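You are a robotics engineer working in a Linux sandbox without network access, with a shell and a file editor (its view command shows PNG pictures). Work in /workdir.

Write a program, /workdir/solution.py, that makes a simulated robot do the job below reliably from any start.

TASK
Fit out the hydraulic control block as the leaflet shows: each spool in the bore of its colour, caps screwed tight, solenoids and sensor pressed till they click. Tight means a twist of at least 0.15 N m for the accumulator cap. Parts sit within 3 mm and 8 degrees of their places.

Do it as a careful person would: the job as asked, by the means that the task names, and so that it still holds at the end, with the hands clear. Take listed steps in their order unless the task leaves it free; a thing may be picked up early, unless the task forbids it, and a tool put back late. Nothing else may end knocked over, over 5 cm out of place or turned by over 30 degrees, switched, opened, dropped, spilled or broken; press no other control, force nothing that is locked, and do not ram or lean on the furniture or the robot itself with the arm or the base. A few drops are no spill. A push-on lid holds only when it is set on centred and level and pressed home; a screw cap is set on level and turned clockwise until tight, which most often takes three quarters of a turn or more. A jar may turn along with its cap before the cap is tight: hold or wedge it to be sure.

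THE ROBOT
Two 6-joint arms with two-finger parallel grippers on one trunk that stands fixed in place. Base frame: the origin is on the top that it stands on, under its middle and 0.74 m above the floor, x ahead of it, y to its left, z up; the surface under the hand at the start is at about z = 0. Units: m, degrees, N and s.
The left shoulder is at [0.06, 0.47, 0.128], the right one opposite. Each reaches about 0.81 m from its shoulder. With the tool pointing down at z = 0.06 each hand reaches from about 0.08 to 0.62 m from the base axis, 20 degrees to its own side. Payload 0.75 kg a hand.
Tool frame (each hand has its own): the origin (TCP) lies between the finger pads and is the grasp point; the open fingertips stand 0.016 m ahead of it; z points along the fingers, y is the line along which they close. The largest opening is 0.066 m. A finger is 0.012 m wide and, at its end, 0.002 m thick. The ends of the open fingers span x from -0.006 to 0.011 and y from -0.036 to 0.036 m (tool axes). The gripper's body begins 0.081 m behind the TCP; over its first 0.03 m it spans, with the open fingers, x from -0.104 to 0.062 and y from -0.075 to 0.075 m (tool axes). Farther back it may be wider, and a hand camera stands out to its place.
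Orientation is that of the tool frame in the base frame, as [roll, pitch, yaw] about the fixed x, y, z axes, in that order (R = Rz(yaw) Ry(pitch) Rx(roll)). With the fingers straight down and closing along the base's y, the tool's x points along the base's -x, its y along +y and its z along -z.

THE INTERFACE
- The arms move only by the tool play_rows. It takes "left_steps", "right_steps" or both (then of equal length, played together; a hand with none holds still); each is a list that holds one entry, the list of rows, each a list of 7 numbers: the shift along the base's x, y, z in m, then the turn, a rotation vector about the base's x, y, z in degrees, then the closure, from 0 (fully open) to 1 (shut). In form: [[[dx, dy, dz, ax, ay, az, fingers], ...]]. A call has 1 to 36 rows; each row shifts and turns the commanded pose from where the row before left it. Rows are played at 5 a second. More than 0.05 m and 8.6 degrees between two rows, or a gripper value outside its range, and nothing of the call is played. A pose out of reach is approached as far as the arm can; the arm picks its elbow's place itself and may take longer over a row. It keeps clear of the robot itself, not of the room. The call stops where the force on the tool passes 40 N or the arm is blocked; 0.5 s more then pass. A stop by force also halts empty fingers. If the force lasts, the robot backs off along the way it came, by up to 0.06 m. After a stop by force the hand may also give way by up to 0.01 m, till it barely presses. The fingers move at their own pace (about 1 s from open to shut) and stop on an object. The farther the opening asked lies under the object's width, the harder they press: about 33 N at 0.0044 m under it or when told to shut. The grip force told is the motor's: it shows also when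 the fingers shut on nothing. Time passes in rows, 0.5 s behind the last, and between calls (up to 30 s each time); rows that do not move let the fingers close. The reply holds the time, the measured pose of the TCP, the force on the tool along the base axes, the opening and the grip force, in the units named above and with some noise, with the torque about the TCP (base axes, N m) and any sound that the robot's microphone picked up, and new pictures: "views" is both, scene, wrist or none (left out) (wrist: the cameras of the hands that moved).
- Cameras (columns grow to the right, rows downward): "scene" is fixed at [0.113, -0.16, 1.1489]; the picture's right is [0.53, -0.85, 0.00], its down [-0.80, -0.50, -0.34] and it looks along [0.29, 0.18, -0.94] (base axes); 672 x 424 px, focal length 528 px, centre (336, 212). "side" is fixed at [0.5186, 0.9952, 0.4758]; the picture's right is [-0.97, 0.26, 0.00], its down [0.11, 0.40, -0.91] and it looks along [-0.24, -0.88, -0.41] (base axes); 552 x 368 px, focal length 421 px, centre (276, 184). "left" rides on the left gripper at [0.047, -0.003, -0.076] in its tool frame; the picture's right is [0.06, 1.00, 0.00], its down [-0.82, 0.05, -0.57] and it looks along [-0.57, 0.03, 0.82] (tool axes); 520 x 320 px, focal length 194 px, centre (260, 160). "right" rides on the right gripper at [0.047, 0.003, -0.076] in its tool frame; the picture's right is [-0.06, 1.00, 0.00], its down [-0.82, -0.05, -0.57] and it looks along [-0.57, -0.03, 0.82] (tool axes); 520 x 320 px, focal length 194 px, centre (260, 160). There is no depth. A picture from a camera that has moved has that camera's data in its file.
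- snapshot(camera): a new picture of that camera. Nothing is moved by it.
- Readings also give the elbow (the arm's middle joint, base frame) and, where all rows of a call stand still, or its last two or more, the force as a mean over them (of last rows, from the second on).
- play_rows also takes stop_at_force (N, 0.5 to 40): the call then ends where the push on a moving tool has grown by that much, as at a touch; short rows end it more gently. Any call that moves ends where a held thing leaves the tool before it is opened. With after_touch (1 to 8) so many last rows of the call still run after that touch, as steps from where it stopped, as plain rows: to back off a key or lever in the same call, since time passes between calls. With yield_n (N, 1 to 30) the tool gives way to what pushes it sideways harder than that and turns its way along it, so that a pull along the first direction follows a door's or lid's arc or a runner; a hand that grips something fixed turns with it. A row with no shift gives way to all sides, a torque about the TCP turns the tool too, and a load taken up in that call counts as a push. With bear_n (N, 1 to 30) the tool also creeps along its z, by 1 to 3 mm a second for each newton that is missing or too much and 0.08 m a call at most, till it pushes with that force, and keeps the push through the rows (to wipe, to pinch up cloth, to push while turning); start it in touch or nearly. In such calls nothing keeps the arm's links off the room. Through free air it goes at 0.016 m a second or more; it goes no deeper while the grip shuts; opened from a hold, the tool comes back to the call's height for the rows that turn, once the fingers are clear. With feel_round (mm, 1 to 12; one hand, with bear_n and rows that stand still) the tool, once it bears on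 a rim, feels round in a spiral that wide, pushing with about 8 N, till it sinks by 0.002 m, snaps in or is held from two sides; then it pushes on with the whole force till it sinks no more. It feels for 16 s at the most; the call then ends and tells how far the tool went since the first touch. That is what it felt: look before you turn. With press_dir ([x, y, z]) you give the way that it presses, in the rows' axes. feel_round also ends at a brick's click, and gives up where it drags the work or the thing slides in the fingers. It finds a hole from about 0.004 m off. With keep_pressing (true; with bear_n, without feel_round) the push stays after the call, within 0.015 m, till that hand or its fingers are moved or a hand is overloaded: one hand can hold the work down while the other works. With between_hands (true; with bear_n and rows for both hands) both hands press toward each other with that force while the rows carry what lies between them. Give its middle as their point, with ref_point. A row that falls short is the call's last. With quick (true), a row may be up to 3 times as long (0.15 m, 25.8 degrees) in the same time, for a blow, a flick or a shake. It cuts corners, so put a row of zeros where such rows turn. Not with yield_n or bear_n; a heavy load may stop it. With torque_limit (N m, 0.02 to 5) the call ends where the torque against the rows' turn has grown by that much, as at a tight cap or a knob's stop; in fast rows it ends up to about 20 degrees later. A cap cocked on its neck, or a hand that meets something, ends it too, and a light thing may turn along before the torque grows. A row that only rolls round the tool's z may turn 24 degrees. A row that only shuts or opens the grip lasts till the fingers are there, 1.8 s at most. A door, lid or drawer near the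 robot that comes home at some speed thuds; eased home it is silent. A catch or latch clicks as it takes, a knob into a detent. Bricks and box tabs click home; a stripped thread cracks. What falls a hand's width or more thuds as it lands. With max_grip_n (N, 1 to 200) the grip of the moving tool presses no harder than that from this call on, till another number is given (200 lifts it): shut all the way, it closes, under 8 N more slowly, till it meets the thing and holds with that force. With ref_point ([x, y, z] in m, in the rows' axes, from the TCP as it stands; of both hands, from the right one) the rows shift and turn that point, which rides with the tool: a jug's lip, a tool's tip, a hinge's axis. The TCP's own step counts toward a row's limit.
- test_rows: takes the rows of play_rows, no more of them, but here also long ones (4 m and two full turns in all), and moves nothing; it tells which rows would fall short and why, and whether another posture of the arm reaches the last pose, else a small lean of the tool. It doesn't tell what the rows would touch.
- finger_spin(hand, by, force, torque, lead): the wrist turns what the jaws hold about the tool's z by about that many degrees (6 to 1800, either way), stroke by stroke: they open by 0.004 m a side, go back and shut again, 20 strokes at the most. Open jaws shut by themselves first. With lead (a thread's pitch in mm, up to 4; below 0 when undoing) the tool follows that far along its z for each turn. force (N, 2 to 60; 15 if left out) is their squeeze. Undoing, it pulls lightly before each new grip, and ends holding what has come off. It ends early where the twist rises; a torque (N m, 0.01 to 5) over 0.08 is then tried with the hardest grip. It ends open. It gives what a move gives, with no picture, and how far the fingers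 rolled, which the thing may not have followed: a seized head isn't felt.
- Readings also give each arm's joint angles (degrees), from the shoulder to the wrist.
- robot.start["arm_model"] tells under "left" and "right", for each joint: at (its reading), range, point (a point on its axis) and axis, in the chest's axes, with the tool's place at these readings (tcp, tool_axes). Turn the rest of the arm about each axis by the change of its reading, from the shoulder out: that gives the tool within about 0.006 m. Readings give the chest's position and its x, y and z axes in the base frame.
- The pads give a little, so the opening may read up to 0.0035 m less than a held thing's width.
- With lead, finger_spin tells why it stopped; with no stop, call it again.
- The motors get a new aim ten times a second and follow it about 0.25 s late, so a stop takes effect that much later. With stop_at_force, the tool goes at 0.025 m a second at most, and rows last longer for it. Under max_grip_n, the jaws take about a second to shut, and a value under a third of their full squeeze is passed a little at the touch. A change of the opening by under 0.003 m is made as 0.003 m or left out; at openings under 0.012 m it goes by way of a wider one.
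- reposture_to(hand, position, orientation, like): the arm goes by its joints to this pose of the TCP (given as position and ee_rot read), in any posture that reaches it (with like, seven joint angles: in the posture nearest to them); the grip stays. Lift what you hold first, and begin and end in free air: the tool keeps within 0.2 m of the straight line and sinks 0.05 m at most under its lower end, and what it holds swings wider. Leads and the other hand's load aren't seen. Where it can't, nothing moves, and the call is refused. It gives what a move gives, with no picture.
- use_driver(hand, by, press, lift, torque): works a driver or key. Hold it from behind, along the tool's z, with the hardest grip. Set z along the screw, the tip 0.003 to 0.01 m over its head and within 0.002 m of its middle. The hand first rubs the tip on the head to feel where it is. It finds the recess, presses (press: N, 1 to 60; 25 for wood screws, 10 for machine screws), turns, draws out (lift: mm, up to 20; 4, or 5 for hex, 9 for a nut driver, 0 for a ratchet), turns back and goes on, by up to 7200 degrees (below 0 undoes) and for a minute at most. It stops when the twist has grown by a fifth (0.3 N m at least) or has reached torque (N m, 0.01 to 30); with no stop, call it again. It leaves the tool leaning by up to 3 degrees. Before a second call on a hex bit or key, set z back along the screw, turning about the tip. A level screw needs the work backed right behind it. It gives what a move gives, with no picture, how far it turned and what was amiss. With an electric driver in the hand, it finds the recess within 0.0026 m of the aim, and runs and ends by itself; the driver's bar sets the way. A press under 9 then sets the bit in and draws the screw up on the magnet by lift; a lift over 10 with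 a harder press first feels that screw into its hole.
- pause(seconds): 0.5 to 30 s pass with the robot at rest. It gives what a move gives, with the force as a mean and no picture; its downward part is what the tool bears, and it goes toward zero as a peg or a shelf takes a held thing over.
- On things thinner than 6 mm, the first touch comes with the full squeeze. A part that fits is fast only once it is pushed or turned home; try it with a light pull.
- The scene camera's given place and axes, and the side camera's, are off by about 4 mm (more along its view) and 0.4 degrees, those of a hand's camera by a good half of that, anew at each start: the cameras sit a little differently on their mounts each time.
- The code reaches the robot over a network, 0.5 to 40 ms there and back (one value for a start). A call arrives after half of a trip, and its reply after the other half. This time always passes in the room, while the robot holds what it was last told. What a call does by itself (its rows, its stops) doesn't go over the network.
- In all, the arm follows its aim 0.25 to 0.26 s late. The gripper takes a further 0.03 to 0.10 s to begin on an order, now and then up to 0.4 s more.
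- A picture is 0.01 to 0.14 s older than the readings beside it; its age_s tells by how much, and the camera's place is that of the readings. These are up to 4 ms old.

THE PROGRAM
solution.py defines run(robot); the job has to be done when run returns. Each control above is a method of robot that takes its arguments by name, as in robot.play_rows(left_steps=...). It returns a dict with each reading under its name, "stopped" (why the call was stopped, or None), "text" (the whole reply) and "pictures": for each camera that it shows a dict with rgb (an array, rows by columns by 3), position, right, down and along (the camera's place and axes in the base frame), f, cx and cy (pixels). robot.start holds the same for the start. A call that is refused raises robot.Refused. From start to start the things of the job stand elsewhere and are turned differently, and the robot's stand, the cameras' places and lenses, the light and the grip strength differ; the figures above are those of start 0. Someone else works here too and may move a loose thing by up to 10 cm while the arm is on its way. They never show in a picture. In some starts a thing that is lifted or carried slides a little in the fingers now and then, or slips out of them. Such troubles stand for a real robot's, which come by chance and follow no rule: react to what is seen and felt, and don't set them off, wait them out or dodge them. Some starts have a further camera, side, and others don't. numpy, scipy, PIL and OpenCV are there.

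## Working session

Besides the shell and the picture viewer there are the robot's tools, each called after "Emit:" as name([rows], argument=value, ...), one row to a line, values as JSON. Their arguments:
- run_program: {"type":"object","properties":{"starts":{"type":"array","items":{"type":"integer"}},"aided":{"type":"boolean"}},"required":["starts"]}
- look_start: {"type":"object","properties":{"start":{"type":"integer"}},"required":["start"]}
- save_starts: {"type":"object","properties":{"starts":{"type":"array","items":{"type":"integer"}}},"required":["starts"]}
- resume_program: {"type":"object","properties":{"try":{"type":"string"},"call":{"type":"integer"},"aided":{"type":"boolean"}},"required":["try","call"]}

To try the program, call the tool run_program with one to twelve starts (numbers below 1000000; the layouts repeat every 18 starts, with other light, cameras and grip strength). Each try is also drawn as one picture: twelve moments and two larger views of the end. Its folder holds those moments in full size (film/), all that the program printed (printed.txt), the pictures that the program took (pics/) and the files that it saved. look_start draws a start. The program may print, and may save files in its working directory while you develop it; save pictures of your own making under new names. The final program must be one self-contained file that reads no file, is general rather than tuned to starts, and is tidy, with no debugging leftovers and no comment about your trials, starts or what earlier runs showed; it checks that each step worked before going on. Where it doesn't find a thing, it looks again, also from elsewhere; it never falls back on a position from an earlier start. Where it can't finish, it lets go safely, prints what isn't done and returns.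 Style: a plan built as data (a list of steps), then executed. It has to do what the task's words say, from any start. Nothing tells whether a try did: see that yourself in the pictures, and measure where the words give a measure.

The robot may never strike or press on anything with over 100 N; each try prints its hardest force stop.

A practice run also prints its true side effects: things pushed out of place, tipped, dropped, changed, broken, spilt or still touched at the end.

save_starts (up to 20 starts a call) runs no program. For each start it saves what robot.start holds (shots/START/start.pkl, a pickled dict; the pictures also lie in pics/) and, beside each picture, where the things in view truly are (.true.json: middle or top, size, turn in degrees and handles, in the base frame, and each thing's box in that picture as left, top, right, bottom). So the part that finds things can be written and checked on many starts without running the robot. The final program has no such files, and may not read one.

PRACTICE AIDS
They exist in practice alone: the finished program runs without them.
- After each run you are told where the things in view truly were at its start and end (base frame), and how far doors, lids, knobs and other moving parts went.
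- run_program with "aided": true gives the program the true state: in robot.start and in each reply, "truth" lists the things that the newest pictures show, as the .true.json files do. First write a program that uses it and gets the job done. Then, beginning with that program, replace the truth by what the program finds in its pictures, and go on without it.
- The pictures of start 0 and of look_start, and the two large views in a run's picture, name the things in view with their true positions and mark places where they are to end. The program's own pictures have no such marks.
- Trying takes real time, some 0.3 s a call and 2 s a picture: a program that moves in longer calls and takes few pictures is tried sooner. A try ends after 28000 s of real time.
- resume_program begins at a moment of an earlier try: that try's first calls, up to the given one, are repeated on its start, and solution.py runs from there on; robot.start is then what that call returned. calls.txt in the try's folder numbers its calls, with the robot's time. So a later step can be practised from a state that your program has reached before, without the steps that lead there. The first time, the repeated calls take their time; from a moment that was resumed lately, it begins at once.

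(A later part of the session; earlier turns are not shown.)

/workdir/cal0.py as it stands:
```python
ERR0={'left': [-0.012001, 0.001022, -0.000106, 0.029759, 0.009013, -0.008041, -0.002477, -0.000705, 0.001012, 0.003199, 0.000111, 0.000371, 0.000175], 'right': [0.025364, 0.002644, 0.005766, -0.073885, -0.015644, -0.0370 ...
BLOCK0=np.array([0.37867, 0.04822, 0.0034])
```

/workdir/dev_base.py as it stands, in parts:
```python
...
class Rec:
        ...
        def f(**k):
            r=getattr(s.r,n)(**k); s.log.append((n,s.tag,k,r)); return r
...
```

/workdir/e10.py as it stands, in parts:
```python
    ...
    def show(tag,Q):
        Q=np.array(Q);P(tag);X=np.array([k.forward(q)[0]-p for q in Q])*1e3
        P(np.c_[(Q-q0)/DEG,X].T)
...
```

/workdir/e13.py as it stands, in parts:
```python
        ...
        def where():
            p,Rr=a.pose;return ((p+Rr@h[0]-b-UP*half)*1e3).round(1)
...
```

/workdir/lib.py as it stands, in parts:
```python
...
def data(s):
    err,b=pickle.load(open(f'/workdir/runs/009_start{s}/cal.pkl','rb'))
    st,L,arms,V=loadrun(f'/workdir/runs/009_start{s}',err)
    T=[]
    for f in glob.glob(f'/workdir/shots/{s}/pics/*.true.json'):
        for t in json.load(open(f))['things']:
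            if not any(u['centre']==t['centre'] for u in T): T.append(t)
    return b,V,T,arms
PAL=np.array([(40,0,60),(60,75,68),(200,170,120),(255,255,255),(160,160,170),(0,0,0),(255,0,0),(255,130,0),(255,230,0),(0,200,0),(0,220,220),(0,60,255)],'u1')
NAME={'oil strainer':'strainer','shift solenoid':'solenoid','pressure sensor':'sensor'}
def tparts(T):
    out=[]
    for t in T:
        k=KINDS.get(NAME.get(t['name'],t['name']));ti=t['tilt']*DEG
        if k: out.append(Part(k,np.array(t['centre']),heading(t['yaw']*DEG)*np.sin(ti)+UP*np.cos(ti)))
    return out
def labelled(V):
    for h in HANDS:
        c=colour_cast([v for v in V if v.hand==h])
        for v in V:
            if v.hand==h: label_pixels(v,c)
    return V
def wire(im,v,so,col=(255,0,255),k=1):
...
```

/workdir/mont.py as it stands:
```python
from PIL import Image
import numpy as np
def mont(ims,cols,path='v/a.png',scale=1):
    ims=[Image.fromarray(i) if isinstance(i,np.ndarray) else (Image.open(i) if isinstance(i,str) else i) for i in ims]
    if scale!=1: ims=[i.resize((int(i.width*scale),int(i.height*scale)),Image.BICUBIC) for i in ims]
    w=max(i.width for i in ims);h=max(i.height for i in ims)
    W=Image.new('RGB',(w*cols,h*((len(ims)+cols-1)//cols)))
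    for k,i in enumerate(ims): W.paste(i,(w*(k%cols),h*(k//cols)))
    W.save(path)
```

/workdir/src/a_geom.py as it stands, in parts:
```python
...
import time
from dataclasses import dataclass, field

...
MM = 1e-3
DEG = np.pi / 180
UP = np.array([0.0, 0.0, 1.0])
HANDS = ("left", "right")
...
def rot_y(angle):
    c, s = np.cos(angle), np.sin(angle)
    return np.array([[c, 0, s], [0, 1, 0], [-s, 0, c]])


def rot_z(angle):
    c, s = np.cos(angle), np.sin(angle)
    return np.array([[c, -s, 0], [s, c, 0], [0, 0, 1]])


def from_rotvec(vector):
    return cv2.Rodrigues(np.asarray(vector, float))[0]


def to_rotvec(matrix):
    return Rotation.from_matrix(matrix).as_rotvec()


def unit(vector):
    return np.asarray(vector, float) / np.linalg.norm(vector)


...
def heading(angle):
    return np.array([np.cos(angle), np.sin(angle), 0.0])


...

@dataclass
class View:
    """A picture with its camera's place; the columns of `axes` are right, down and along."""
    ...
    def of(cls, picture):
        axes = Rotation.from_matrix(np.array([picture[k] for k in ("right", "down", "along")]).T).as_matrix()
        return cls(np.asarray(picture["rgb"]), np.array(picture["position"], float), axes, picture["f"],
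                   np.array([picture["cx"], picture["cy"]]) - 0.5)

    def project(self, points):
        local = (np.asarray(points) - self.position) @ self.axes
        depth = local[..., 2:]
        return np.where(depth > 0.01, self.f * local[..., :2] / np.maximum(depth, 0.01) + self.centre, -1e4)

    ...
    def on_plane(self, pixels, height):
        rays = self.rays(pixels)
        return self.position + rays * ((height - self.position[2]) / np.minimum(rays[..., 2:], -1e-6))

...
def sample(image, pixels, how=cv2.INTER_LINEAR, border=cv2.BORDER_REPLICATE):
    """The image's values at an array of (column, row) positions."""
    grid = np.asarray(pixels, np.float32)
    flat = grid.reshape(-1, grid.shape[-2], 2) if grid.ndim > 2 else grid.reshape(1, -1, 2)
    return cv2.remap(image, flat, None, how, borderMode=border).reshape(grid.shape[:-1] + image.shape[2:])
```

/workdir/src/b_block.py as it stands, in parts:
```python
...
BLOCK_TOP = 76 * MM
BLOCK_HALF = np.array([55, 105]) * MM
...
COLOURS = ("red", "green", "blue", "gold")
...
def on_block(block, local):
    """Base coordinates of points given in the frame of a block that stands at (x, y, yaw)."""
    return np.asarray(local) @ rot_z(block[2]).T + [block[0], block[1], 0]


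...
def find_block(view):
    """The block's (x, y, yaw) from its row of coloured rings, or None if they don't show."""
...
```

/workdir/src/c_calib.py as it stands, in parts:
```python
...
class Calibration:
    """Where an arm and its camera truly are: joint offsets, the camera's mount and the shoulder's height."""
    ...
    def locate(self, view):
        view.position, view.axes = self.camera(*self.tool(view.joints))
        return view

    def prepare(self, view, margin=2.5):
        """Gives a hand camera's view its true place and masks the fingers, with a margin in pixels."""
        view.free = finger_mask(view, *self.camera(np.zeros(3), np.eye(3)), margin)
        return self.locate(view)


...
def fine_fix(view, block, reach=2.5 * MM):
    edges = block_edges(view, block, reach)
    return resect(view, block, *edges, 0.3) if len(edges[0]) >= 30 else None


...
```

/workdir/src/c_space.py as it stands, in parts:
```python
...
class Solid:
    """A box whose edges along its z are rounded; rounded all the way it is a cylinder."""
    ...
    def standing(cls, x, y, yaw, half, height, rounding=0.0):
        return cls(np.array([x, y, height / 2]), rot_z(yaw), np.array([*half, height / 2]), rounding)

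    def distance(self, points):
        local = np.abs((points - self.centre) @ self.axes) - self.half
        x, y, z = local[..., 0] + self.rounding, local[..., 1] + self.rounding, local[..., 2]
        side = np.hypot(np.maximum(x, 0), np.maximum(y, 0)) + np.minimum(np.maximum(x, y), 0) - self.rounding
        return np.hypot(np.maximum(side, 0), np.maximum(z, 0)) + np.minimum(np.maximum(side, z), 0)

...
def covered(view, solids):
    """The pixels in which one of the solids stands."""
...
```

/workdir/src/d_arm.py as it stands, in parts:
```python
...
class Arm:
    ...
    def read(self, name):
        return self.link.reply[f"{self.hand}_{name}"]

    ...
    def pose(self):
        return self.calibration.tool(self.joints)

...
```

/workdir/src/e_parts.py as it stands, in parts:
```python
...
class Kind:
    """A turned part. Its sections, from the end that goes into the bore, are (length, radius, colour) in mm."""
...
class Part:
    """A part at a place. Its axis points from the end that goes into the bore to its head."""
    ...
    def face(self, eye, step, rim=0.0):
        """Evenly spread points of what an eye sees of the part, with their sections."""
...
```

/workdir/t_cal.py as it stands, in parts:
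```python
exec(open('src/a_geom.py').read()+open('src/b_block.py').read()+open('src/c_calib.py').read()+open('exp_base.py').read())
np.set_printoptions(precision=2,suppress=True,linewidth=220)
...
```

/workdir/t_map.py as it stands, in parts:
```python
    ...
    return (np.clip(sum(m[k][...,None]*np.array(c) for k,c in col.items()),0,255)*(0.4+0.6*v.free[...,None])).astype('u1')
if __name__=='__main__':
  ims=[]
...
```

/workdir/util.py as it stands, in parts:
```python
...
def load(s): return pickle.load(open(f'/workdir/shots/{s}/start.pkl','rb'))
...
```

View /workdir/v/a.png

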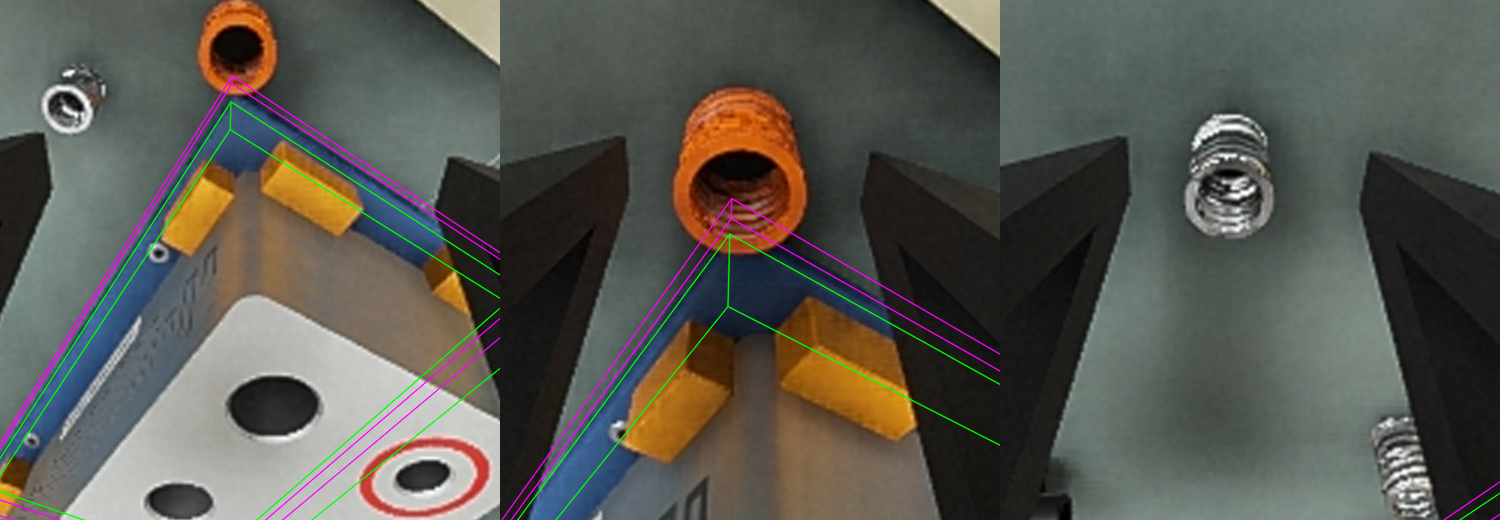

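```bash
cd /workdir
cat > src/g_bench.py <<'EOF'

# ---------------------------------------------------------------- the furniture

TRAY_HALF, TRAY_TOP = np.array([88, 117]) * MM, 12 * MM


def plane_grid(xs, ys, height):
    return np.stack([*np.meshgrid(xs, ys, indexing="ij"), np.full((len(xs), len(ys)), height)], -1)


def label_votes(views, points):
    """For each point of a grid, how strongly the views show each label there. Near views count more."""
    votes = np.zeros((points[..., 0].size, len(LABELS)), np.float32)
    for view in views:
        labels = sample(view.labels, view.project(points), cv2.INTER_NEAREST, cv2.BORDER_CONSTANT)
        votes[np.arange(len(votes)), labels.ravel()] += 0.25 ** 2 / ((points - view.position) ** 2).sum(-1).ravel()
    votes[:, HIDDEN] = 0.02
    return votes.reshape(*points.shape[:-1], -1)


def patches(mask, width, points):
    """The grid points of each patch of the mask that is at least so many cells wide, the largest first."""
    count, index = cv2.connectedComponents(cv2.morphologyEx(mask.astype(np.uint8), cv2.MORPH_OPEN, np.ones((width, width))))
    return sorted((points[index == i] for i in range(1, count)), key=len, reverse=True)


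def leaflet_solid(x, y, yaw, width):
    """The leaflet, which leans back from the middle of its lower edge."""
    axes, half = rot_z(yaw) @ rot_y(30 * DEG), np.array([0.04, width / 2, 0.16])
    return Solid(np.array([x, y, 0]) + axes @ (half * [1, 0, 1]), axes, half)


def find_trays(views, block):
    """The two trays, which lie square beside the block."""
    step = 1.5 * MM
    local = plane_grid(np.arange(-0.2, 0.2, step), np.arange(-0.52, 0.52, step), TRAY_TOP)
    votes = label_votes(views, on_block(block, local))
    share = (votes[..., TRAY] - votes[..., BENCH]) / votes.sum(-1)
    fit = cv2.blur(share, tuple(np.round(2 * TRAY_HALF[::-1] / step).astype(int) | 1))
    best = [np.where(side * local[..., 1] > 0.2, fit, -1).argmax() for side in (1, -1)]
    return [Solid.standing(*on_block(block, local.reshape(-1, 3)[i])[:2], block[2], TRAY_HALF, TRAY_TOP)
            for i in best if fit.flat[i] > 0.3]


def find_backdrop(views, block):
    """The leaflet with the wall behind it, and the bins, as far as they show."""
    points = plane_grid(np.arange(0.1, 0.42, 3 * MM) + block[0], np.arange(-0.75, 0.75, 3 * MM), 0)
    votes = label_votes(views, points)
    votes[..., BENCH] *= 3
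    labels, solids = votes.argmax(-1), []
    for patch in patches(labels > BLACK, 14, points):
        low, high = patch.min(0) - 0.01, patch.max(0) + 0.01
        solids.append(Solid.standing(*(low + high)[:2] / 2, 0, (high - low)[:2] / 2, 0.085))
    paper = (labels > BENCH) & (labels <= BLACK) & (np.abs(points[..., 1] - block[1]) < 0.42) & (points[..., 0] < block[0] + 0.35)
    for patch in patches(paper, 14, points)[:1]:
        ys = np.unique(patch[:, 1])
        front = np.array([patch[patch[:, 1] == y, 0].min() for y in ys])
        half = len(ys) // 2
        slope = np.median((front[-half:] - front[:half]) / (ys[-half:] - ys[:half]))
        x = np.median(front - slope * (ys - ys.mean()))
        solids += [leaflet_solid(x - 2 * MM, ys.mean(), -np.arctan(slope), np.ptp(ys) + 0.02),
                   Solid.standing(x + 0.3, 0, 0, (0.1, 1), 0.6)]
    return solids


def block_solids(block):
    """The block, the clamps and the plate of its fixture."""
    return [Solid.standing(*block, BLOCK_HALF, BLOCK_TOP), Solid.standing(*block, BLOCK_HALF + 11 * MM, 28 * MM),
            Solid.standing(*block, BLOCK_HALF + (15 * MM, 17 * MM), 10 * MM)]


def robot_solids(shoulders):
    """The trunk and the feet of the arms."""
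    solids = [Solid.standing(0, 0, 0, (0.05, 0.05), 0.05, 0.05), Solid.standing(0, 0, 0, (0.03, 0.03), 1.0, 0.03)]
    for x, y, _ in shoulders:
        solids += [Solid.standing(x, y, 0, (0.105, 0.105), 0.02, 0.09), Solid.standing(x, y, 0, (0.07, 0.07), 0.16, 0.07)]
    return solids
EOF
cat > t_tab.py <<'EOF'
exec(open('lib.py').read())
H={}
for s in (1,4,5,7,9,10,13,16):
    b,V,T,arms=data(s);labelled(V);t=time.time();tr=find_trays(V,b);bk=find_backdrop(V,b)
    print(s,[((x.centre-[*b[:2],0])@rot_z(b[2])*1e3)[:2].round() for x in tr],[(x.centre.round(2)[:2],x.half.round(2)[:2]) for x in bk[:-1]],np.arctan2(bk[-2].axes[1,0],bk[-2].axes[0,0])//DEG,'%.1f'%(time.time()-t))
    fur=bk+block_solids(b)+robot_solids([a.kinematics.shoulder for a in arms.values()])
    for v in V:
        v.labels[covered(v,fur)]=0
        for p in tparts(T):
            if np.linalg.norm(p.centre-v.position)>0.3 or p.kind.name=='solenoid' and 0: continue
            k=Kind('x',tuple((l,r-2,c) for l,r,c in p.kind.sections));pts,sec=Part(k,p.centre,p.axis).face(v.position,0.002)
            if not len(pts): continue
            l=sample(v.labels,v.project(pts),cv2.INTER_NEAREST,cv2.BORDER_CONSTANT)
            for i,(_,_,c) in enumerate(k.sections): H[p.kind.name[-8:]+str(i)+c]=H.get(p.kind.name[-8:]+str(i)+c,0)+np.bincount(l[sec==i],minlength=12)
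print(' '*18,*[l[:5].rjust(5) for l in LABELS[1:]])
for k,h in H.items(): print(k.ljust(18),*['%5d'%x for x in h[1:]/h[1:].sum()*100])
EOF
python3 t_tab.py
```

```text
1 [array([ -9., 285.]), array([  -9., -286.])] [(array([ 0.72, -0.51]), array([0.09, 0.13])), (array([ 0.71, -0.06]), array([0.04, 0.22]))] -9.0 1.5
4 [array([ -8., 287.]), array([  -6., -286.])] [(array([ 0.67, -0.56]), array([0.09, 0.14])), (array([0.63, 0.11]), array([0.04, 0.22]))] -1.0 1.8
5 [array([ -9., 285.]), array([  -9., -297.])] [(array([ 0.61, -0.55]), array([0.1 , 0.21])), (array([0.61, 0.12]), array([0.04, 0.22]))] 0.0 1.3
7 [array([-11., 285.]), array([ -11., -285.])] [(array([ 0.56, -0.35]), array([0.09, 0.13])), (array([0.54, 0.22]), array([0.04, 0.23]))] -4.0 1.9
9 [array([-11., 285.]), array([  -9., -285.])] [(array([ 0.67, -0.57]), array([0.09, 0.14])), (array([ 0.67, -0.03]), array([0.04, 0.22]))] 5.0 1.8
10 [array([ -8., 285.]), array([ -11., -285.])] [(array([ 0.62, -0.36]), array([0.09, 0.13])), (array([0.57, 0.31]), array([0.04, 0.22]))] -2.0 1.8
13 [array([ -9., 285.]), array([ -11., -285.])] [(array([ 0.71, -0.4 ]), array([0.09, 0.13])), (array([0.7 , 0.28]), array([0.04, 0.23]))] -8.0 1.9
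16 [array([ -9., 287.]), array([  -9., -286.])] [(array([ 0.71, -0.62]), array([0.09, 0.14])), (array([0.71, 0.01]), array([0.04, 0.22]))] -6.0 1.9
                   bench  tray white  grey black   red orang  gold green  teal  blue
e spring0wire         33     5    11    44     5     0     0     0     0     0     0
ue spool0blue         11     0     0     8     0     0     0     0     0     0    79
ld spool0gold         13     9     0     0     0     0     2    71     0     0     0
r spring0orange        6     8     0     1     2     0    78     1     0     0     0
r piston0steel        17     2    59    14     6     0     0     0     0     0     0
solenoid0steel        30    13     5    20     9     0     0    20     0     0     0
solenoid1gold          7    12     0     2     4     0     0    71     0     0     0
solenoid2black        15     7     0    10    34     0     0    33     0     0     0
solenoid3black        27     2     0    21    41     0     0     6     0     0     0
ed spool0red          10     0     0     5     0    82     0     1     0     0     0
strainer0mesh         28    39     4    14    12     0     0     0     0     0     0
strainer1white        15    16    57     9     0     0     0     0     0     0     0
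en spool0green        23     0     0     1     0     0     0     0    74     0     0
```

```bash
cd /workdir && cat > src/e_parts.py <<'EOF'

# ---------------------------------------------------------------- the parts

@dataclass(frozen=True)
class Kind:
    """A turned part. Its sections, from the foot that goes into the bore, are (length, radius, colour) in mm."""
    name: str
    count: int
    sections: tuple
    ends: str = None

    @cached_property
    def steps(self):
        """Where the sections begin and end, from the middle."""
        ends = np.cumsum([0] + [s[0] for s in self.sections]) * MM
        return ends - ends[-1] / 2

    @cached_property
    def radii(self):
        return np.array([s[1] for s in self.sections]) * MM

    @property
    def length(self):
        return 2 * self.steps[-1]

    @property
    def radius(self):
        return self.radii.max()

    @property
    def reversible(self):
        return len(self.sections) == 1


KINDS = {kind.name: kind for kind in (
    Kind("accumulator spring", 2, ((22, 10, "orange"),)),
    Kind("piston", 2, ((16, 11.5, "steel"),), ends="white"),
    Kind("cap", 2, ((6, 11.5, "steel"), (14, 15, "grey"))),
    Kind("valve spring", 4, ((20, 7, "wire"),)),
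    *(Kind(f"{colour} spool", 1, ((34, 7.5, colour),)) for colour in COLOURS),
    Kind("solenoid", 4, ((9.5, 7.5, "steel"), (29, 14, "gold"), (5, 13.5, "black"), (9.5, 6, "black"))),
    Kind("strainer", 1, ((23, 9.5, "mesh"), (13, 9.5, "white"))),
    Kind("sensor", 1, ((14, 4.75, "gold"), (5, 9.5, "gold"), (15, 8.5, "teal"), (7, 6, "teal"))))}


def frame_about(axis):
    """Some axes whose z is the given one; unless that is upright, their y is level."""
    y = unit(np.cross(UP, axis) if abs(axis[2]) < 0.99 else np.cross(axis, [1.0, 0, 0]))
    return np.stack([np.cross(y, axis), y, axis], 1)


@dataclass(eq=False)
class Part:
    """A part at a place. Its axis points from its foot to its head."""
    kind: Kind
    centre: np.ndarray
    axis: np.ndarray

    @classmethod
    def resting(cls, kind, x, y, axis, ground=0.0):
        part = cls(kind, np.array([x, y, 0.0]), np.asarray(axis, float))
        part.centre[2] = ground + part.depth(part.axis[2])
        return part

    def depth(self, rise):
        """How far the part reaches below its middle when its axis rises by this much."""
        rise = np.asarray(rise)[..., None]
        ends = np.maximum(-rise * self.kind.steps[:-1], -rise * self.kind.steps[1:])
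        return (ends + self.kind.radii * np.sqrt(np.maximum(1 - rise ** 2, 0))).max(-1)

    def point(self, height):
        """The point of the axis at a height over the foot."""
        return self.centre + (height - self.kind.length / 2) * self.axis

    def moved(self, position, axes):
        """The part in the base frame, if it is given in a frame with this pose."""
        return Part(self.kind, position + axes @ self.centre, axes @ self.axis)

    def seen_from(self, position, axes):
        return Part(self.kind, (self.centre - position) @ axes, self.axis @ axes)

    def solids(self):
        steps, axes = self.kind.steps, frame_about(self.axis)
        return [Solid(self.centre + self.axis * (a + b) / 2, axes, np.array([r, r, (b - a) / 2]), r)
                for a, b, r in zip(steps, steps[1:], self.kind.radii)]

    def cast(self, origin, rays, swell=0.0):
        """How many ray lengths away each ray meets the part (inf if it doesn't), on which section, and if on an end."""
        start = origin - self.centre
        z0, dz = start @ self.axis, rays @ self.axis + 1e-12
        a, b = (rays * rays).sum(-1) - dz * dz + 1e-12, rays @ start - z0 * dz
        steps, radii = self.kind.steps[:, None], self.kind.radii[:, None] + swell
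        square = b * b - a * (start @ start - z0 * z0 - radii ** 2)
        root, low, high = np.sqrt(np.maximum(square, 0)), (steps[:-1] - swell - z0) / dz, (steps[1:] + swell - z0) / dz
        wall, end = (-b - root) / a, np.minimum(low, high)
        enter, leave = np.maximum(wall, end), np.minimum((-b + root) / a, np.maximum(low, high))
        enter = np.where((square > 0) & (enter < leave), enter, np.inf)
        section = enter.argmin(0)
        return enter.min(0), section, (end > wall)[section, np.arange(len(rays))]
EOF
sed -i 's/^from dataclasses import dataclass, field/from dataclasses import dataclass, field, replace\nfrom functools import cached_property/' src/a_geom.py
cat > src/h_find.py <<'EOF'

# ---------------------------------------------------------------- finding parts

# How much each label speaks for a surface of a colour, and for the rim of background around a part.
MATCH = {
    "red": dict(red=1, orange=0.3, grey=0.2, black=0.3),
    "orange": dict(orange=1, red=0.3, gold=0.3, black=0.6, grey=0.3, bench=-0.6),
    "gold": dict(gold=1, orange=0.5, white=0.3, grey=0.3, black=0.3),
    "green": dict(green=1, teal=0.2, grey=0.2, black=0.3),
    "teal": dict(teal=1, green=0.2, grey=0.2, black=0.3),
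    "blue": dict(blue=1, grey=0.2, black=0.3),
    "wire": dict(white=0.8, grey=1, black=1, bench=-0.4),
    "steel": dict(white=0.3, grey=0.9, black=0.9, bench=-0.4),
    "mesh": dict(white=0.7, grey=1, black=1, bench=-0.5),
    "white": dict(white=1, grey=0.4),
    "grey": dict(grey=1, black=0.9),
    "black": dict(black=1, grey=0.6, bench=-0.8),
    "around": dict(bench=0.0)}
MATCH_TABLE = np.float32([[row.get(label, {"hidden": 0, "bench": -1}.get(label, -0.3)) for label in LABELS]
                          for row in MATCH.values()])
AROUND = len(MATCH) - 1


def hide_furniture(view, tall, trays):
    """Leaves labels only where loose parts can show; the trays count as bench."""
    labels, on_tray = view.labels, covered(view, [replace(tray, half=tray.half + 2 * MM) for tray in trays])
    labels[on_tray & (labels == WHITE)] = HIDDEN
    labels[on_tray & (labels == TRAY)] = BENCH
    labels[labels == TRAY] = GREY
    labels[covered(view, [replace(solid, half=solid.half + MM) for solid in tall])] = HIDDEN
    return view


class Template:
    """Points of a part, and of a rim around it, with the colours that some views should show there."""

    def __init__(self, part, views, fineness=14):
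        self.part, self.probes = part, []
        kind = part.kind
        step = np.sqrt(2 * kind.radius * kind.length) / fineness
        count = int((np.hypot(kind.length / 2, kind.radius) + 3 * MM) / step)
        square = plane_grid(*[np.arange(-count, count + 1) * step] * 2, 0).reshape(-1, 3) @ rot_z(0.5)
        colours = np.array([list(MATCH).index(s[2]) for s in kind.sections])
        for view in views:
            sight = part.centre - view.position
            rays = sight + square @ frame_about(unit(sight)).T
            far, section, on_end = part.cast(view.position, rays)
            rim = part.cast(view.position, rays, 2.5 * MM)[0]
            colour = np.where(on_end & bool(kind.ends), list(MATCH).index(kind.ends or "around"), colours[section])
            colour, far = np.where(np.isfinite(far), colour, AROUND), np.where(np.isfinite(far), far, rim + 2.5 * MM / np.linalg.norm(sight))
            kept = np.isfinite(far)
            weight = (step / MM) ** 2 * min(1, 0.2 ** 2 / (sight @ sight))
            self.probes.append((view, rays[kept] * far[kept, None] - sight, colour[kept], weight))
        self.area = sum(weight * (colour != AROUND).sum() for _, _, colour, weight in self.probes)

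    def scores(self, shifts, turns=None):
        """For each shift, with its turn about the middle: the area that fits, and the area that isn't hidden."""
        fitting, showing = 0.0, 0.0
        for view, points, colour, weight in self.probes:
            points = points if turns is None else points @ turns.transpose(0, 2, 1)
            pixels = view.project(points + (self.part.centre + shifts)[:, None])
            labels = sample(view.labels, pixels, cv2.INTER_NEAREST, cv2.BORDER_CONSTANT)
            fitting += weight * MATCH_TABLE[colour, labels].sum(1)
            showing += weight * (labels[:, colour != AROUND] != HIDDEN).sum(1)
        return fitting, showing

    def score(self):
        fitting, showing = self.scores(np.zeros((1, 3)))
        return fitting[0], fitting[0] / (showing[0] + 0.1 * self.area)


def refine(part, views, doubt, shift, turn, fineness=14):
    """The pose near the part's own that fits the views best. `doubt` prices unlikely centres and axes."""
    rng = np.random.default_rng(0)
    spread = np.diag(np.array([shift, shift, shift, turn, turn, turn]) ** 2)
    for number in range(9):
        if number % 3 == 0:
            template, mean = Template(part, views, fineness), np.zeros(6)
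        tries = rng.multivariate_normal(mean, spread, 160, method="eigh")
        turns = Rotation.from_rotvec(np.cross(template.part.axis, tries[:, 3:])).as_matrix()
        fitting, _ = template.scores(tries[:, :3], turns)
        value = 60 * fitting / template.area - doubt(template.part.centre + tries[:, :3], turns @ template.part.axis)
        best = tries[np.argsort(-value)[:24]]
        spread = 0.7 * (best - mean).T @ (best - mean) / len(best) + 0.2 * spread
        mean = best.mean(0)
        part = Part(part.kind, template.part.centre + mean[:3],
                    from_rotvec(np.cross(template.part.axis, mean[3:])) @ template.part.axis)
    return part


def surprise(miss, usual):
    """The price of a miss, which grows only slowly once it is far more than usual."""
    return 1.5 * np.log1p((miss / usual) ** 2)


def resting_doubt(part, trays):
    """Parts touch the bench and stand or lie flat, unless a tray bears them."""
    by_tray = any(tray.distance(part.centre * [1, 1, 0]) < part.kind.length / 2 for tray in trays)

    def doubt(centres, axes):
        gap, rise = centres[:, 2] - part.depth(axes[:, 2]), np.arcsin(np.clip(np.abs(axes[:, 2]), 0, 1))
        slant = np.minimum(rise, np.pi / 2 - rise)
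        if by_tray:
            return surprise(gap, 2 * MM) + 0.5 * surprise(slant, 4 * DEG) + (np.maximum(gap - TRAY_TOP, -gap).clip(0) / MM) ** 2
        return (gap / (1.5 * MM)) ** 2 + (slant / (3 * DEG)) ** 2

    return doubt


def best_views(views, point, most=5):
    """The nearest views that show a point, from unlike directions."""
    star = point + np.vstack([np.zeros(3), np.eye(3), -np.eye(3)]) * 8 * MM
    shown = {view: (sample(view.labels, view.project(star), cv2.INTER_NEAREST, cv2.BORDER_CONSTANT) != HIDDEN).mean()
             for view in views}
    chosen = []
    for view in sorted((v for v in views if shown[v] > 0.4), key=lambda v: np.linalg.norm(v.position - point) / shown[v]):
        if all(unit(view.position - point) @ unit(other.position - point) < np.cos(10 * DEG) for other in chosen):
            chosen.append(view)
    return chosen[:most]


def sightings(views, xs, ys):
    """The points just over the bench where the views agree that something is, with the labels that show there."""
    points = plane_grid(xs, ys, 10 * MM)
    votes = cv2.GaussianBlur(label_votes(views, points), (0, 0), 1.5)
    share = votes[..., WHITE:].sum(-1) / (votes.sum(-1) + 0.1)
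    fullness = cv2.GaussianBlur(share, (0, 0), 2)
    peaks = (share > 0.45) & (fullness == cv2.dilate(fullness, np.ones((9, 9))))
    return list(zip(points[peaks], cv2.blur(votes, (7, 7))[peaks]))


def guesses(kind, point, views, trays):
    """The best fit of a kind near a point, standing or lying."""
    turn = np.pi if kind.reversible else 2 * np.pi
    axes = [UP] + [-UP] * (not kind.reversible) + [heading(a) for a in np.arange(0, turn - 0.01, 22.5 * DEG)]
    span = np.linspace(-1, 1, 9) * max(9 * MM, 0.35 * kind.length)
    shifts, fits = plane_grid(span, span, 0).reshape(-1, 3), []
    for axis in axes:
        part = Part.resting(kind, *point[:2], axis)
        fitting, showing = Template(part, views, 7).scores(shifts)
        best = fitting.argmax()
        fits.append((fitting[best] * (1.1 if axis[2] == 1 else 1), fitting[best] / (showing[best] + 1), replace(part, centre=part.centre + shifts[best])))
    fits.sort(key=lambda fit: -fit[0])
    return [refine(part, views, resting_doubt(part, trays), 2 * MM, 8 * DEG, 10)
            for fitting, share, part in fits[:1] if share > 0.2]


def hide_part(view, part):
    view.labels[covered(view, [replace(solid, half=solid.half + MM) for solid in part.solids()])] = HIDDEN


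def find_parts(views, xs, ys, counts, trays):
    """The loose parts over a grid on the bench, at most so many of each kind, with how well each fits."""
    views = [replace(view, labels=view.labels.copy()) for view in views]
    templates = []
    for point, votes in sightings(views, xs, ys):
        near = best_views(views, point)
        for name in (name for name in counts if counts[name] > 0 and near):
            rows = [list(MATCH).index(section[2]) for section in KINDS[name].sections]
            if (MATCH_TABLE[rows, WHITE:] @ votes[WHITE:]).max() > 0.4 * votes[WHITE:].sum():
                templates += [Template(part, near) for part in guesses(KINDS[name], point, near, trays)]
    counts, found = dict(counts), []
    while templates:
        scores = [template.score() for template in templates]
        ranks = [share * fitting / sum(probe[3] for probe in template.probes) * (share > 0) for template, (fitting, share) in zip(templates, scores)]
        best = int(np.argmax(ranks))
        part, share = templates.pop(best).part, scores[best][1]
        if share < 0.3:
            continue
        found.append((part, share))
        counts[part.kind.name] -= 1
        for view in views:
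            hide_part(view, part)
        templates = [t for t in templates if counts[t.part.kind.name] > 0
                     and min(solid.distance(t.part.centre) for solid in part.solids()) > 0.5 * t.part.kind.radius]
    return found
EOF
sed -i 's/^@dataclass\nclass View/X/' src/a_geom.py && python3 - <<'EOF'
s=open('src/a_geom.py').read();s=s.replace("@dataclass\nclass View:","@dataclass(eq=False)\nclass View:");open('src/a_geom.py','w').write(s)
s=open('lib.py').read();s=s.replace("NAME={'oil strainer':'strainer',","NAME={'accumulator piston':'piston','accumulator cap':'cap','oil strainer':'strainer',");open('lib.py','w').write(s)
EOF
cat > t_find.py <<'EOF'
exec(open('lib.py').read())
import sys
def prep(s):
    b,V,T,arms=data(s);labelled(V);tr=find_trays(V,b);bk=find_backdrop(V,b)
    fur=bk+block_solids(b)+robot_solids([a.kinematics.shoulder for a in arms.values()])
    for v in V: hide_furniture(v,fur,tr)
    return b,V,T,tr,fur
def report(F,T):
    PP=tparts(T);used=set();out=[]
    for p in PP:
        if not F: break
        i=int(np.argmin([np.linalg.norm(f.centre-p.centre) for f,_ in F]));f,sh=F[i];d=(f.centre-p.centre)*1e3
        if np.linalg.norm(d)>12: out.append(f'MISS {p.kind.name} {p.centre}');continue
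        used.add(i);ang=np.degrees(np.arccos(min(1,abs(f.axis@p.axis))))
        if f.kind!=p.kind or np.linalg.norm(d)>3.5 or ang>7 or sh<0.45: out.append(f'{p.kind.name}->{f.kind.name if f.kind!=p.kind else ""} d{d.round()} a{ang:.0f} s{sh:.2f}')
    print('  '+'; '.join(out));print('   rest:','; '.join(f'{f.kind.name[:7]} {f.centre[:2]} z{f.axis[2]:.1f} s{sh:.2f}' for i,(f,sh) in enumerate(F) if i not in used))
if __name__=='__main__':
  for s in map(int,sys.argv[1:]):
    b,V,T,tr,fur=prep(s);t=time.time()
    F=find_parts(V,np.arange(-0.06,b[0]+0.33,0.002),np.arange(-0.63,0.63,0.002),{n:k.count for n,k in KINDS.items()},tr);print(s,len(F),'%.0fs'%(time.time()-t));report(F,T)
EOF
export OMP_NUM_THREADS=1 OPENBLAS_NUM_THREADS=1; (python3 t_find.py 1 4 7 > o1.txt 2>&1 & python3 t_find.py 9 10 13 16 > o2.txt 2>&1; wait; cat o1.txt o2.txt)
```

```text
1 20 21s
  MISS valve spring [0.2  0.26 0.01]; red spool-> d[ 7. -1.  0.] a0 s0.84; valve spring-> d[ 7. -0. -0.] a1 s0.77; green spool-> d[9. 1. 0.] a1 s0.85; valve spring-> d[ 7. -0. -0.] a0 s0.78; blue spool-> d[ 7. -1.  0.] a1 s0.77; valve spring-> d[ 8. -1. -0.] a0 s0.75; gold spool-> d[ 8. -1.  0.] a1 s0.81; accumulator spring-> d[ 9.  2. -0.] a1 s0.79; MISS piston [0.34 0.14 0.01]; accumulator spring-> d[9. 1. 0.] a1 s0.72; piston-> d[ 8. -0. -0.] a0 s0.75; MISS strainer [ 0.51 -0.26  0.02]; solenoid-> d[ 7. -1.  0.] a0 s0.73; solenoid-> d[ 8. -2.  0.] a1 s0.71; solenoid-> d[8. 0. 0.] a1 s0.76
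   rest: cap [ 0.51 -0.12] z1.0 s0.81; piston [ 0.28 -0.11] z1.0 s0.69; valve s [ 0.74 -0.27] z-0.0 s0.75; cap [-0.11 -0.35] z-0.0 s0.60; straine [-0.07  0.1 ] z1.0 s0.67; solenoi [ 0.44 -0.26] z-1.0 s0.57; sensor [ 0.33 -0.14] z0.0 s0.55
4 19 19s
  valve spring-> d[-0.  9. -2.] a1 s0.69; red spool-> d[ 0.  7. -1.] a1 s0.73; valve spring->piston d[-1. 10.  1.] a89 s0.33; green spool-> d[-2.  7. -0.] a2 s0.76; valve spring-> d[-1.  7. -0.] a0 s0.71; blue spool-> d[-1.  7. -1.] a0 s0.71; MISS valve spring [ 0.14 -0.11  0.01]; MISS gold spool [0.1  0.25 0.02]; accumulator spring-> d[-2. 10.  0.] a1 s0.67; piston->valve spring d[-1.  8. -1.] a90 s0.69; accumulator spring-> d[-1.  5.  0.] a0 s0.75; MISS piston [0.21 0.02 0.01]; strainer-> d[1. 5. 1.] a2 s0.55; solenoid-> d[-1.  3. -1.] a5 s0.70; solenoid->gold spool d[ 2.  9. -6.] a23 s0.63; solenoid-> d[ 1.  4. -0.] a86 s0.67
   rest: cap [0.44 0.02] z1.0 s0.78; valve s [ 0.38 -0.18] z-0.0 s0.74; solenoi [ 0.2  -0.37] z0.0 s0.64; sensor [ 0.16 -0.01] z0.0 s0.69; cap [ 0.67 -0.09] z-0.0 s0.66; piston [0.65 0.32] z1.0 s0.57
7 20 28s
  MISS valve spring [0.36 0.5  0.01]; MISS valve spring [0.27 0.61 0.01]; green spool-> d[-5.  0.  2.] a4 s0.75; MISS valve spring [0.1  0.31 0.01]; MISS valve spring [0.13 0.23 0.01]; gold spool-> d[-3.  0.  1.] a0 s0.76; MISS piston [0.06 0.22 0.01]; accumulator spring-> d[-4.  1.  0.] a0 s0.76; MISS piston [0.28 0.28 0.01]; MISS strainer [0.08 0.01 0.02]; solenoid-> d[-4. -0. -1.] a3 s0.68
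   rest: cap [ 0.52 -0.63] z1.0 s0.80; cap [ 0.41 -0.57] z1.0 s0.79; valve s [0.56 0.01] z1.0 s0.75; valve s [0.37 0.1 ] z1.0 s0.76; valve s [ 0.3 -0.6] z0.0 s0.73; valve s [ 0.55 -0.57] z0.0 s0.73; straine [ 0.31 -0.64] z-0.0 s0.64; piston [ 0.25 -0.59] z-0.0 s0.58; piston [ 0.27 -0.56] z-0.0 s0.58; sensor [ 0.36 -0.32] z-0.0 s0.70; solenoi [ 0.36 -0.11] z-0.0 s0.63
9 20 22s
  MISS valve spring [0.11 0.34 0.01]; red spool-> d[4. 3. 0.] a1 s0.77; valve spring-> d[ 9.  3. -0.] a1 s0.80; green spool-> d[6. 3. 1.] a1 s0.84; valve spring-> d[9. 3. 0.] a1 s0.76; blue spool-> d[8. 0. 1.] a0 s0.78; valve spring-> d[5. 3. 0.] a0 s0.73; gold spool-> d[8. 2. 0.] a1 s0.79; accumulator spring-> d[5. 3. 0.] a0 s0.75; MISS piston [ 0.18 -0.03  0.01]; piston-> d[ 5. -0.  1.] a1 s0.70; strainer-> d[11.  3.  1.] a1 s0.73; solenoid-> d[9. 2. 1.] a2 s0.73; solenoid-> d[ 9.  3. -0.] a2 s0.70; solenoid-> d[10.  2. -3.] a20 s0.66
   rest: cap [ 0.49 -0.29] z1.0 s0.74; valve s [ 0.47 -0.38] z-0.0 s0.71; piston [ 0.32 -0.19] z1.0 s0.56; sensor [ 0.43 -0.23] z-0.0 s0.66; solenoi [ 0.48 -0.38] z-0.0 s0.72; cap [ 0.68 -0.25] z-0.0 s0.53
10 20 23s
  MISS valve spring [0.38 0.42 0.01]; red spool-> d[ 5. -3.  0.] a0 s0.78; MISS valve spring [0.12 0.59 0.01]; green spool-> d[ 4. -2.  2.] a6 s0.70; MISS valve spring [0.33 0.47 0.02]; blue spool-> d[ 3. -3.  1.] a1 s0.70; MISS gold spool [0.26 0.31 0.02]; accumulator spring-> d[ 2. -4. -0.] a0 s0.77; piston-> d[ 4. -4.  0.] a0 s0.74; accumulator spring-> d[ 3. -4.  0.] a0 s0.80; MISS piston [0.17 0.24 0.01]; strainer-> d[ 2. -5.  0.] a1 s0.65; solenoid->gold spool d[ 6. -3. -6.] a61 s0.64; solenoid-> d[ 2. -3. -0.] a1 s0.69; solenoid-> d[ 1. -4. -0.] a1 s0.63
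   rest: cap [ 0.54 -0.58] z1.0 s0.79; cap [ 0.18 -0.57] z1.0 s0.81; valve s [0.13 0.17] z1.0 s0.78; valve s [0.4  0.08] z1.0 s0.76; valve s [ 0.11 -0.14] z0.0 s0.73; valve s [ 0.31 -0.63] z-0.0 s0.73; sensor [0.15 0.07] z-0.0 s0.74; piston [ 0.41 -0.57] z-0.0 s0.59; solenoi [ 0.52 -0.6 ] z1.0 s0.47
13 20 41s
  MISS valve spring [0.13 0.19 0.01]; red spool-> d[-4.  1.  0.] a0 s0.79; MISS valve spring [0.51 0.36 0.01]; green spool-> d[-4.  2.  1.] a1 s0.84; valve spring-> d[-4.  2.  1.] a1 s0.78; blue spool-> d[-4.  2. -0.] a1 s0.77; MISS valve spring [0.27 0.25 0.01]; MISS gold spool [0.22 0.44 0.02]; accumulator spring-> d[-6.  3. -0.] a0 s0.76; piston-> d[-4.  3.  0.] a1 s0.73; accumulator spring-> d[-4.  3. -0.] a0 s0.69; piston-> d[-6.  2. -0.] a1 s0.74; strainer-> d[-2.  3. -0.] a0 s0.74; solenoid->gold spool d[ 0.  6. -6.] a23 s0.72; solenoid-> d[-4.  3. -0.] a2 s0.68; solenoid-> d[-3.  2. -0.] a1 s0.64
   rest: cap [ 0.25 -0.61] z1.0 s0.81; cap [ 0.52 -0.61] z1.0 s0.79; valve s [ 0.05 -0.35] z-0.0 s0.79; valve s [ 0.5  -0.12] z1.0 s0.76; valve s [ 0.22 -0.03] z0.0 s0.74; sensor [ 0.48 -0.02] z-0.0 s0.72; solenoi [ 0.44 -0.32] z-0.1 s0.61; solenoi [-0.08 -0.33] z1.0 s0.35
16 20 25s
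  MISS valve spring [0.51 0.15 0.01]; red spool-> d[-7.  2. -0.] a1 s0.82; MISS valve spring [0.17 0.09 0.01]; green spool-> d[-8. -0.  1.] a1 s0.85; MISS valve spring [0.11 0.02 0.01]; blue spool-> d[-7.  1. -0.] a0 s0.82; valve spring-> d[-6.  2. -0.] a1 s0.80; gold spool-> d[-7.  2.  0.] a0 s0.80; accumulator spring-> d[-7.  4.  0.] a0 s0.72; piston-> d[-7. -0.  0.] a1 s0.73; accumulator spring-> d[-8.  0.  0.] a0 s0.77; MISS piston [0.53 0.05 0.01]; MISS strainer [ 0.26 -0.23  0.02]; solenoid-> d[-4.  2. -1.] a38 s0.59; solenoid-> d[-4.  0. -1.] a0 s0.70; solenoid-> d[-5. -0.  0.] a2 s0.71
   rest: cap [0.27 0.62] z1.0 s0.80; cap [0.53 0.62] z1.0 s0.79; valve s [ 0.72 -0.2 ] z1.0 s0.77; straine [-0.08  0.2 ] z-0.0 s0.77; valve s [ 0.51 -0.32] z1.0 s0.76; valve s [0.36 0.61] z0.0 s0.74; piston [-0.08 -0.35] z0.0 s0.63; solenoi [ 0.56 -0.32] z-0.0 s0.69; sensor [ 0.16 -0.21] z-0.0 s0.73
```

```bash
cd /workdir && python3 - <<'EOF'
exec(open('lib.py').read())
for s in (1,4,7,16):
    st,L=pickle.load(open(f'runs/009_start{s}/log.pkl','rb'));s2=pickle.load(open(f'shots/{s}/start.pkl','rb'))
    err,b=pickle.load(open(f'runs/009_start{s}/cal.pkl','rb'))
    print(s,st['chest position'],s2['chest position'],st['left_position'],s2['left_position'],st['arm_model']['left']['point'][1],b*1e3,find_block(View.of(st['pictures']['scene'])),find_block(View.of(s2['pictures']['scene'])))
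    for h in HANDS: print('   ',err[h][:6]/DEG,err[h][6:9]*1e3,err[h][12]*1e3)
    T=json.load(open(f'shots/{s}/pics/000_scene.true.json'))['things'];v=View.of(s2['pictures']['scene'])
    print('   ',np.median([v.on_plane(np.array([(t['box'][0]+t['box'][2])/2-.5,(t['box'][1]+t['box'][3])/2-.5]),t['centre'][2])-t['centre'] for t in T],0)*1e3)
EOF
ls runs/009_start1; head -c 600 runs/009_start1/printed.txt
```

```text
1 [0.0, 0.0001, 0.128] [0.0, 0.0001, 0.128] [0.3251, 0.1411, 0.2459] [0.3251, 0.1411, 0.2459] [0.06, 0.47, 0.0] [386.76  -0.79  -0.63] [ 0.38 -0.01 -0.03] [ 0.38 -0.01 -0.03]
    [ 0.87  0.55 -0.44 -1.92 -1.91  2.1 ] [-2.96  1.94  0.02] 0.2528469445526252
    [ 0.5   0.58 -0.58 -1.11 -1.6   0.28] [ 2.83  0.75 -3.8 ] 0.6729802241842221
    [ 3.25 -2.33  0.  ]
4 [-0.0001, -0.0001, 0.128] [-0.0001, -0.0001, 0.128] [0.3222, 0.1476, 0.2472] [0.3222, 0.1476, 0.2472] [0.06, 0.47, 0.0] [328.29 -44.26   5.34] [ 0.32 -0.05 -0.03] [ 0.32 -0.05 -0.03]
    [ 3.13  0.88 -0.07 -9.03 -0.37  4.74] [ 0.08 -0.37 -1.18] 0.573549047569919
    [ 0.96  0.04 -0.55 -0.17 -0.58 -0.44] [ 0.01  2.57 -0.91] -0.1479931286458595
cal.pkl
calls.txt
film
film.png
log.pkl
out.txt
pics
printed.txt
solution.pyTraceback (most recent call last):
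  File "<stdin>", line 8, in <module>
KeyError: 'box'
```

```bash
cd /workdir && cat > t_base.py <<'EOF'
exec(open('lib.py').read())
for s in (1,4,7,9,13,16):
    b,V,T,arms=data(s);cal={h:arms[h].calibration for h in HANDS};V=[v for v in V if v.tag=='cal']
    fx=[f for f in (fine_fix(cal[v.hand].prepare(v,5),b) for v in V) if f]
    sh0={h:cal[h].kinematics.shoulder.copy() for h in HANDS}
    for name,ex in (('plain',1e-6),('base',0.004)):
        prior=np.r_[np.zeros(26),b,0,0];spread=np.r_[Calibration.SPREAD,Calibration.SPREAD,.02,.02,.1,1e-6,ex]
        def mis(x):
            x=prior+x*spread
            for i,h in enumerate(HANDS): cal[h].errors=x[13*i:13*i+13];cal[h].kinematics.shoulder=sh0[h]+np.array([0,x[30],0])*(1-2*i)
            back=rot_z(-x[28]);R=[]
            for f in fx:
                v=cal[f.view.hand].locate(f.view);R.append(f.root@np.r_[back@(v.position-[x[26],x[27],0])-f.position,to_rotvec(back@v.axes@f.axes.T)])
            return np.array(R)
        r=least_squares(lambda y:np.r_[mis(y).ravel(),y],np.zeros(31));x=prior+r.x*spread;m=np.linalg.norm(mis(r.x),axis=1)
        print(s,name,'cost %.0f'%(2*r.cost),'L%.1f R%.1f'%tuple(np.mean([mm for mm,f in zip(m,fx) if f.view.hand==h]) for h in HANDS),x[26:28]*1e3,x[30]*1e3,x[:6]/DEG,x[13:19]/DEG)
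EOF
python3 t_base.py
```

```text
1 plain cost 125 L1.8 R2.4 [386.78  -0.8 ] -5.23735379480881e-06 [ 0.87  0.55 -0.45 -1.92 -1.91  2.1 ] [ 0.5   0.59 -0.58 -1.12 -1.6   0.28]
1 base cost 120 L1.7 R2.4 [387.84  -0.74] -0.9148123634466205 [ 0.72  0.52 -0.42 -1.92 -1.9   1.94] [ 0.36  0.57 -0.57 -1.12 -1.6   0.18]
4 plain cost 665 L5.8 R3.7 [328.45 -44.34] -3.320525150952731e-05 [ 3.14  1.   -0.15 -9.05 -0.34  4.71] [ 0.95  0.02 -0.53 -0.19 -0.59 -0.33]
4 base cost 551 L5.2 R3.3 [332.93 -44.22] -3.4428673276789103 [ 2.6   0.91 -0.02 -9.06 -0.34  3.99] [ 0.31 -0.04 -0.46 -0.2  -0.6  -0.66]
7 plain cost 209 L3.3 R2.1 [227.44 150.05] 2.9083086382524756e-05 [-1.44 -0.22 -0.06  2.34  1.73 -1.49] [-0.32  0.06  0.34  1.03 -0.05  0.62]
7 base cost 136 L3.0 R1.0 [224.54 150.44] 2.474286915832275 [-0.91 -0.18 -0.13  2.37  1.73 -1.06] [ 0.01  0.15  0.22  1.08 -0.18  0.96]
9 plain cost 103 L1.6 R2.1 [338.47 -47.85] 7.770188132571743e-06 [-0.99  0.41 -0.67  1.45  0.11 -2.91] [-0.33 -0.11 -0.13  1.73 -2.45  4.47]
9 base cost 95 L1.4 R2.0 [337.18 -47.91] 1.0231624702815822 [-0.84  0.41 -0.68  1.46  0.08 -2.73] [-0.15 -0.1  -0.14  1.73 -2.46  4.58]
13 plain cost 123 L2.1 R2.0 [376.5  102.32] 2.071270685037695e-06 [ 0.03  0.19 -0.39 -0.92  1.76  1.05] [-0.11  0.35 -0.06  0.91  0.39 -1.28]
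13 base cost 122 L2.1 R2.0 [376.13 102.32] 0.3404904005771433 [ 0.09  0.19 -0.39 -0.92  1.75  1.08] [-0.07  0.35 -0.06  0.91  0.38 -1.23]
16 plain cost 155 L2.4 R2.1 [372.99 -98.48] -1.2299802501921085e-05 [ 0.06  0.62 -0.39 -1.21  3.13  0.09] [ 0.72  0.2  -0.   -0.85  1.33  3.42]
16 base cost 131 L2.1 R2.0 [374.89 -98.27] -1.9714953994267306 [-0.19  0.53 -0.29 -1.24  3.18 -0.17] [ 0.42  0.17  0.   -0.85  1.34  3.23]
```

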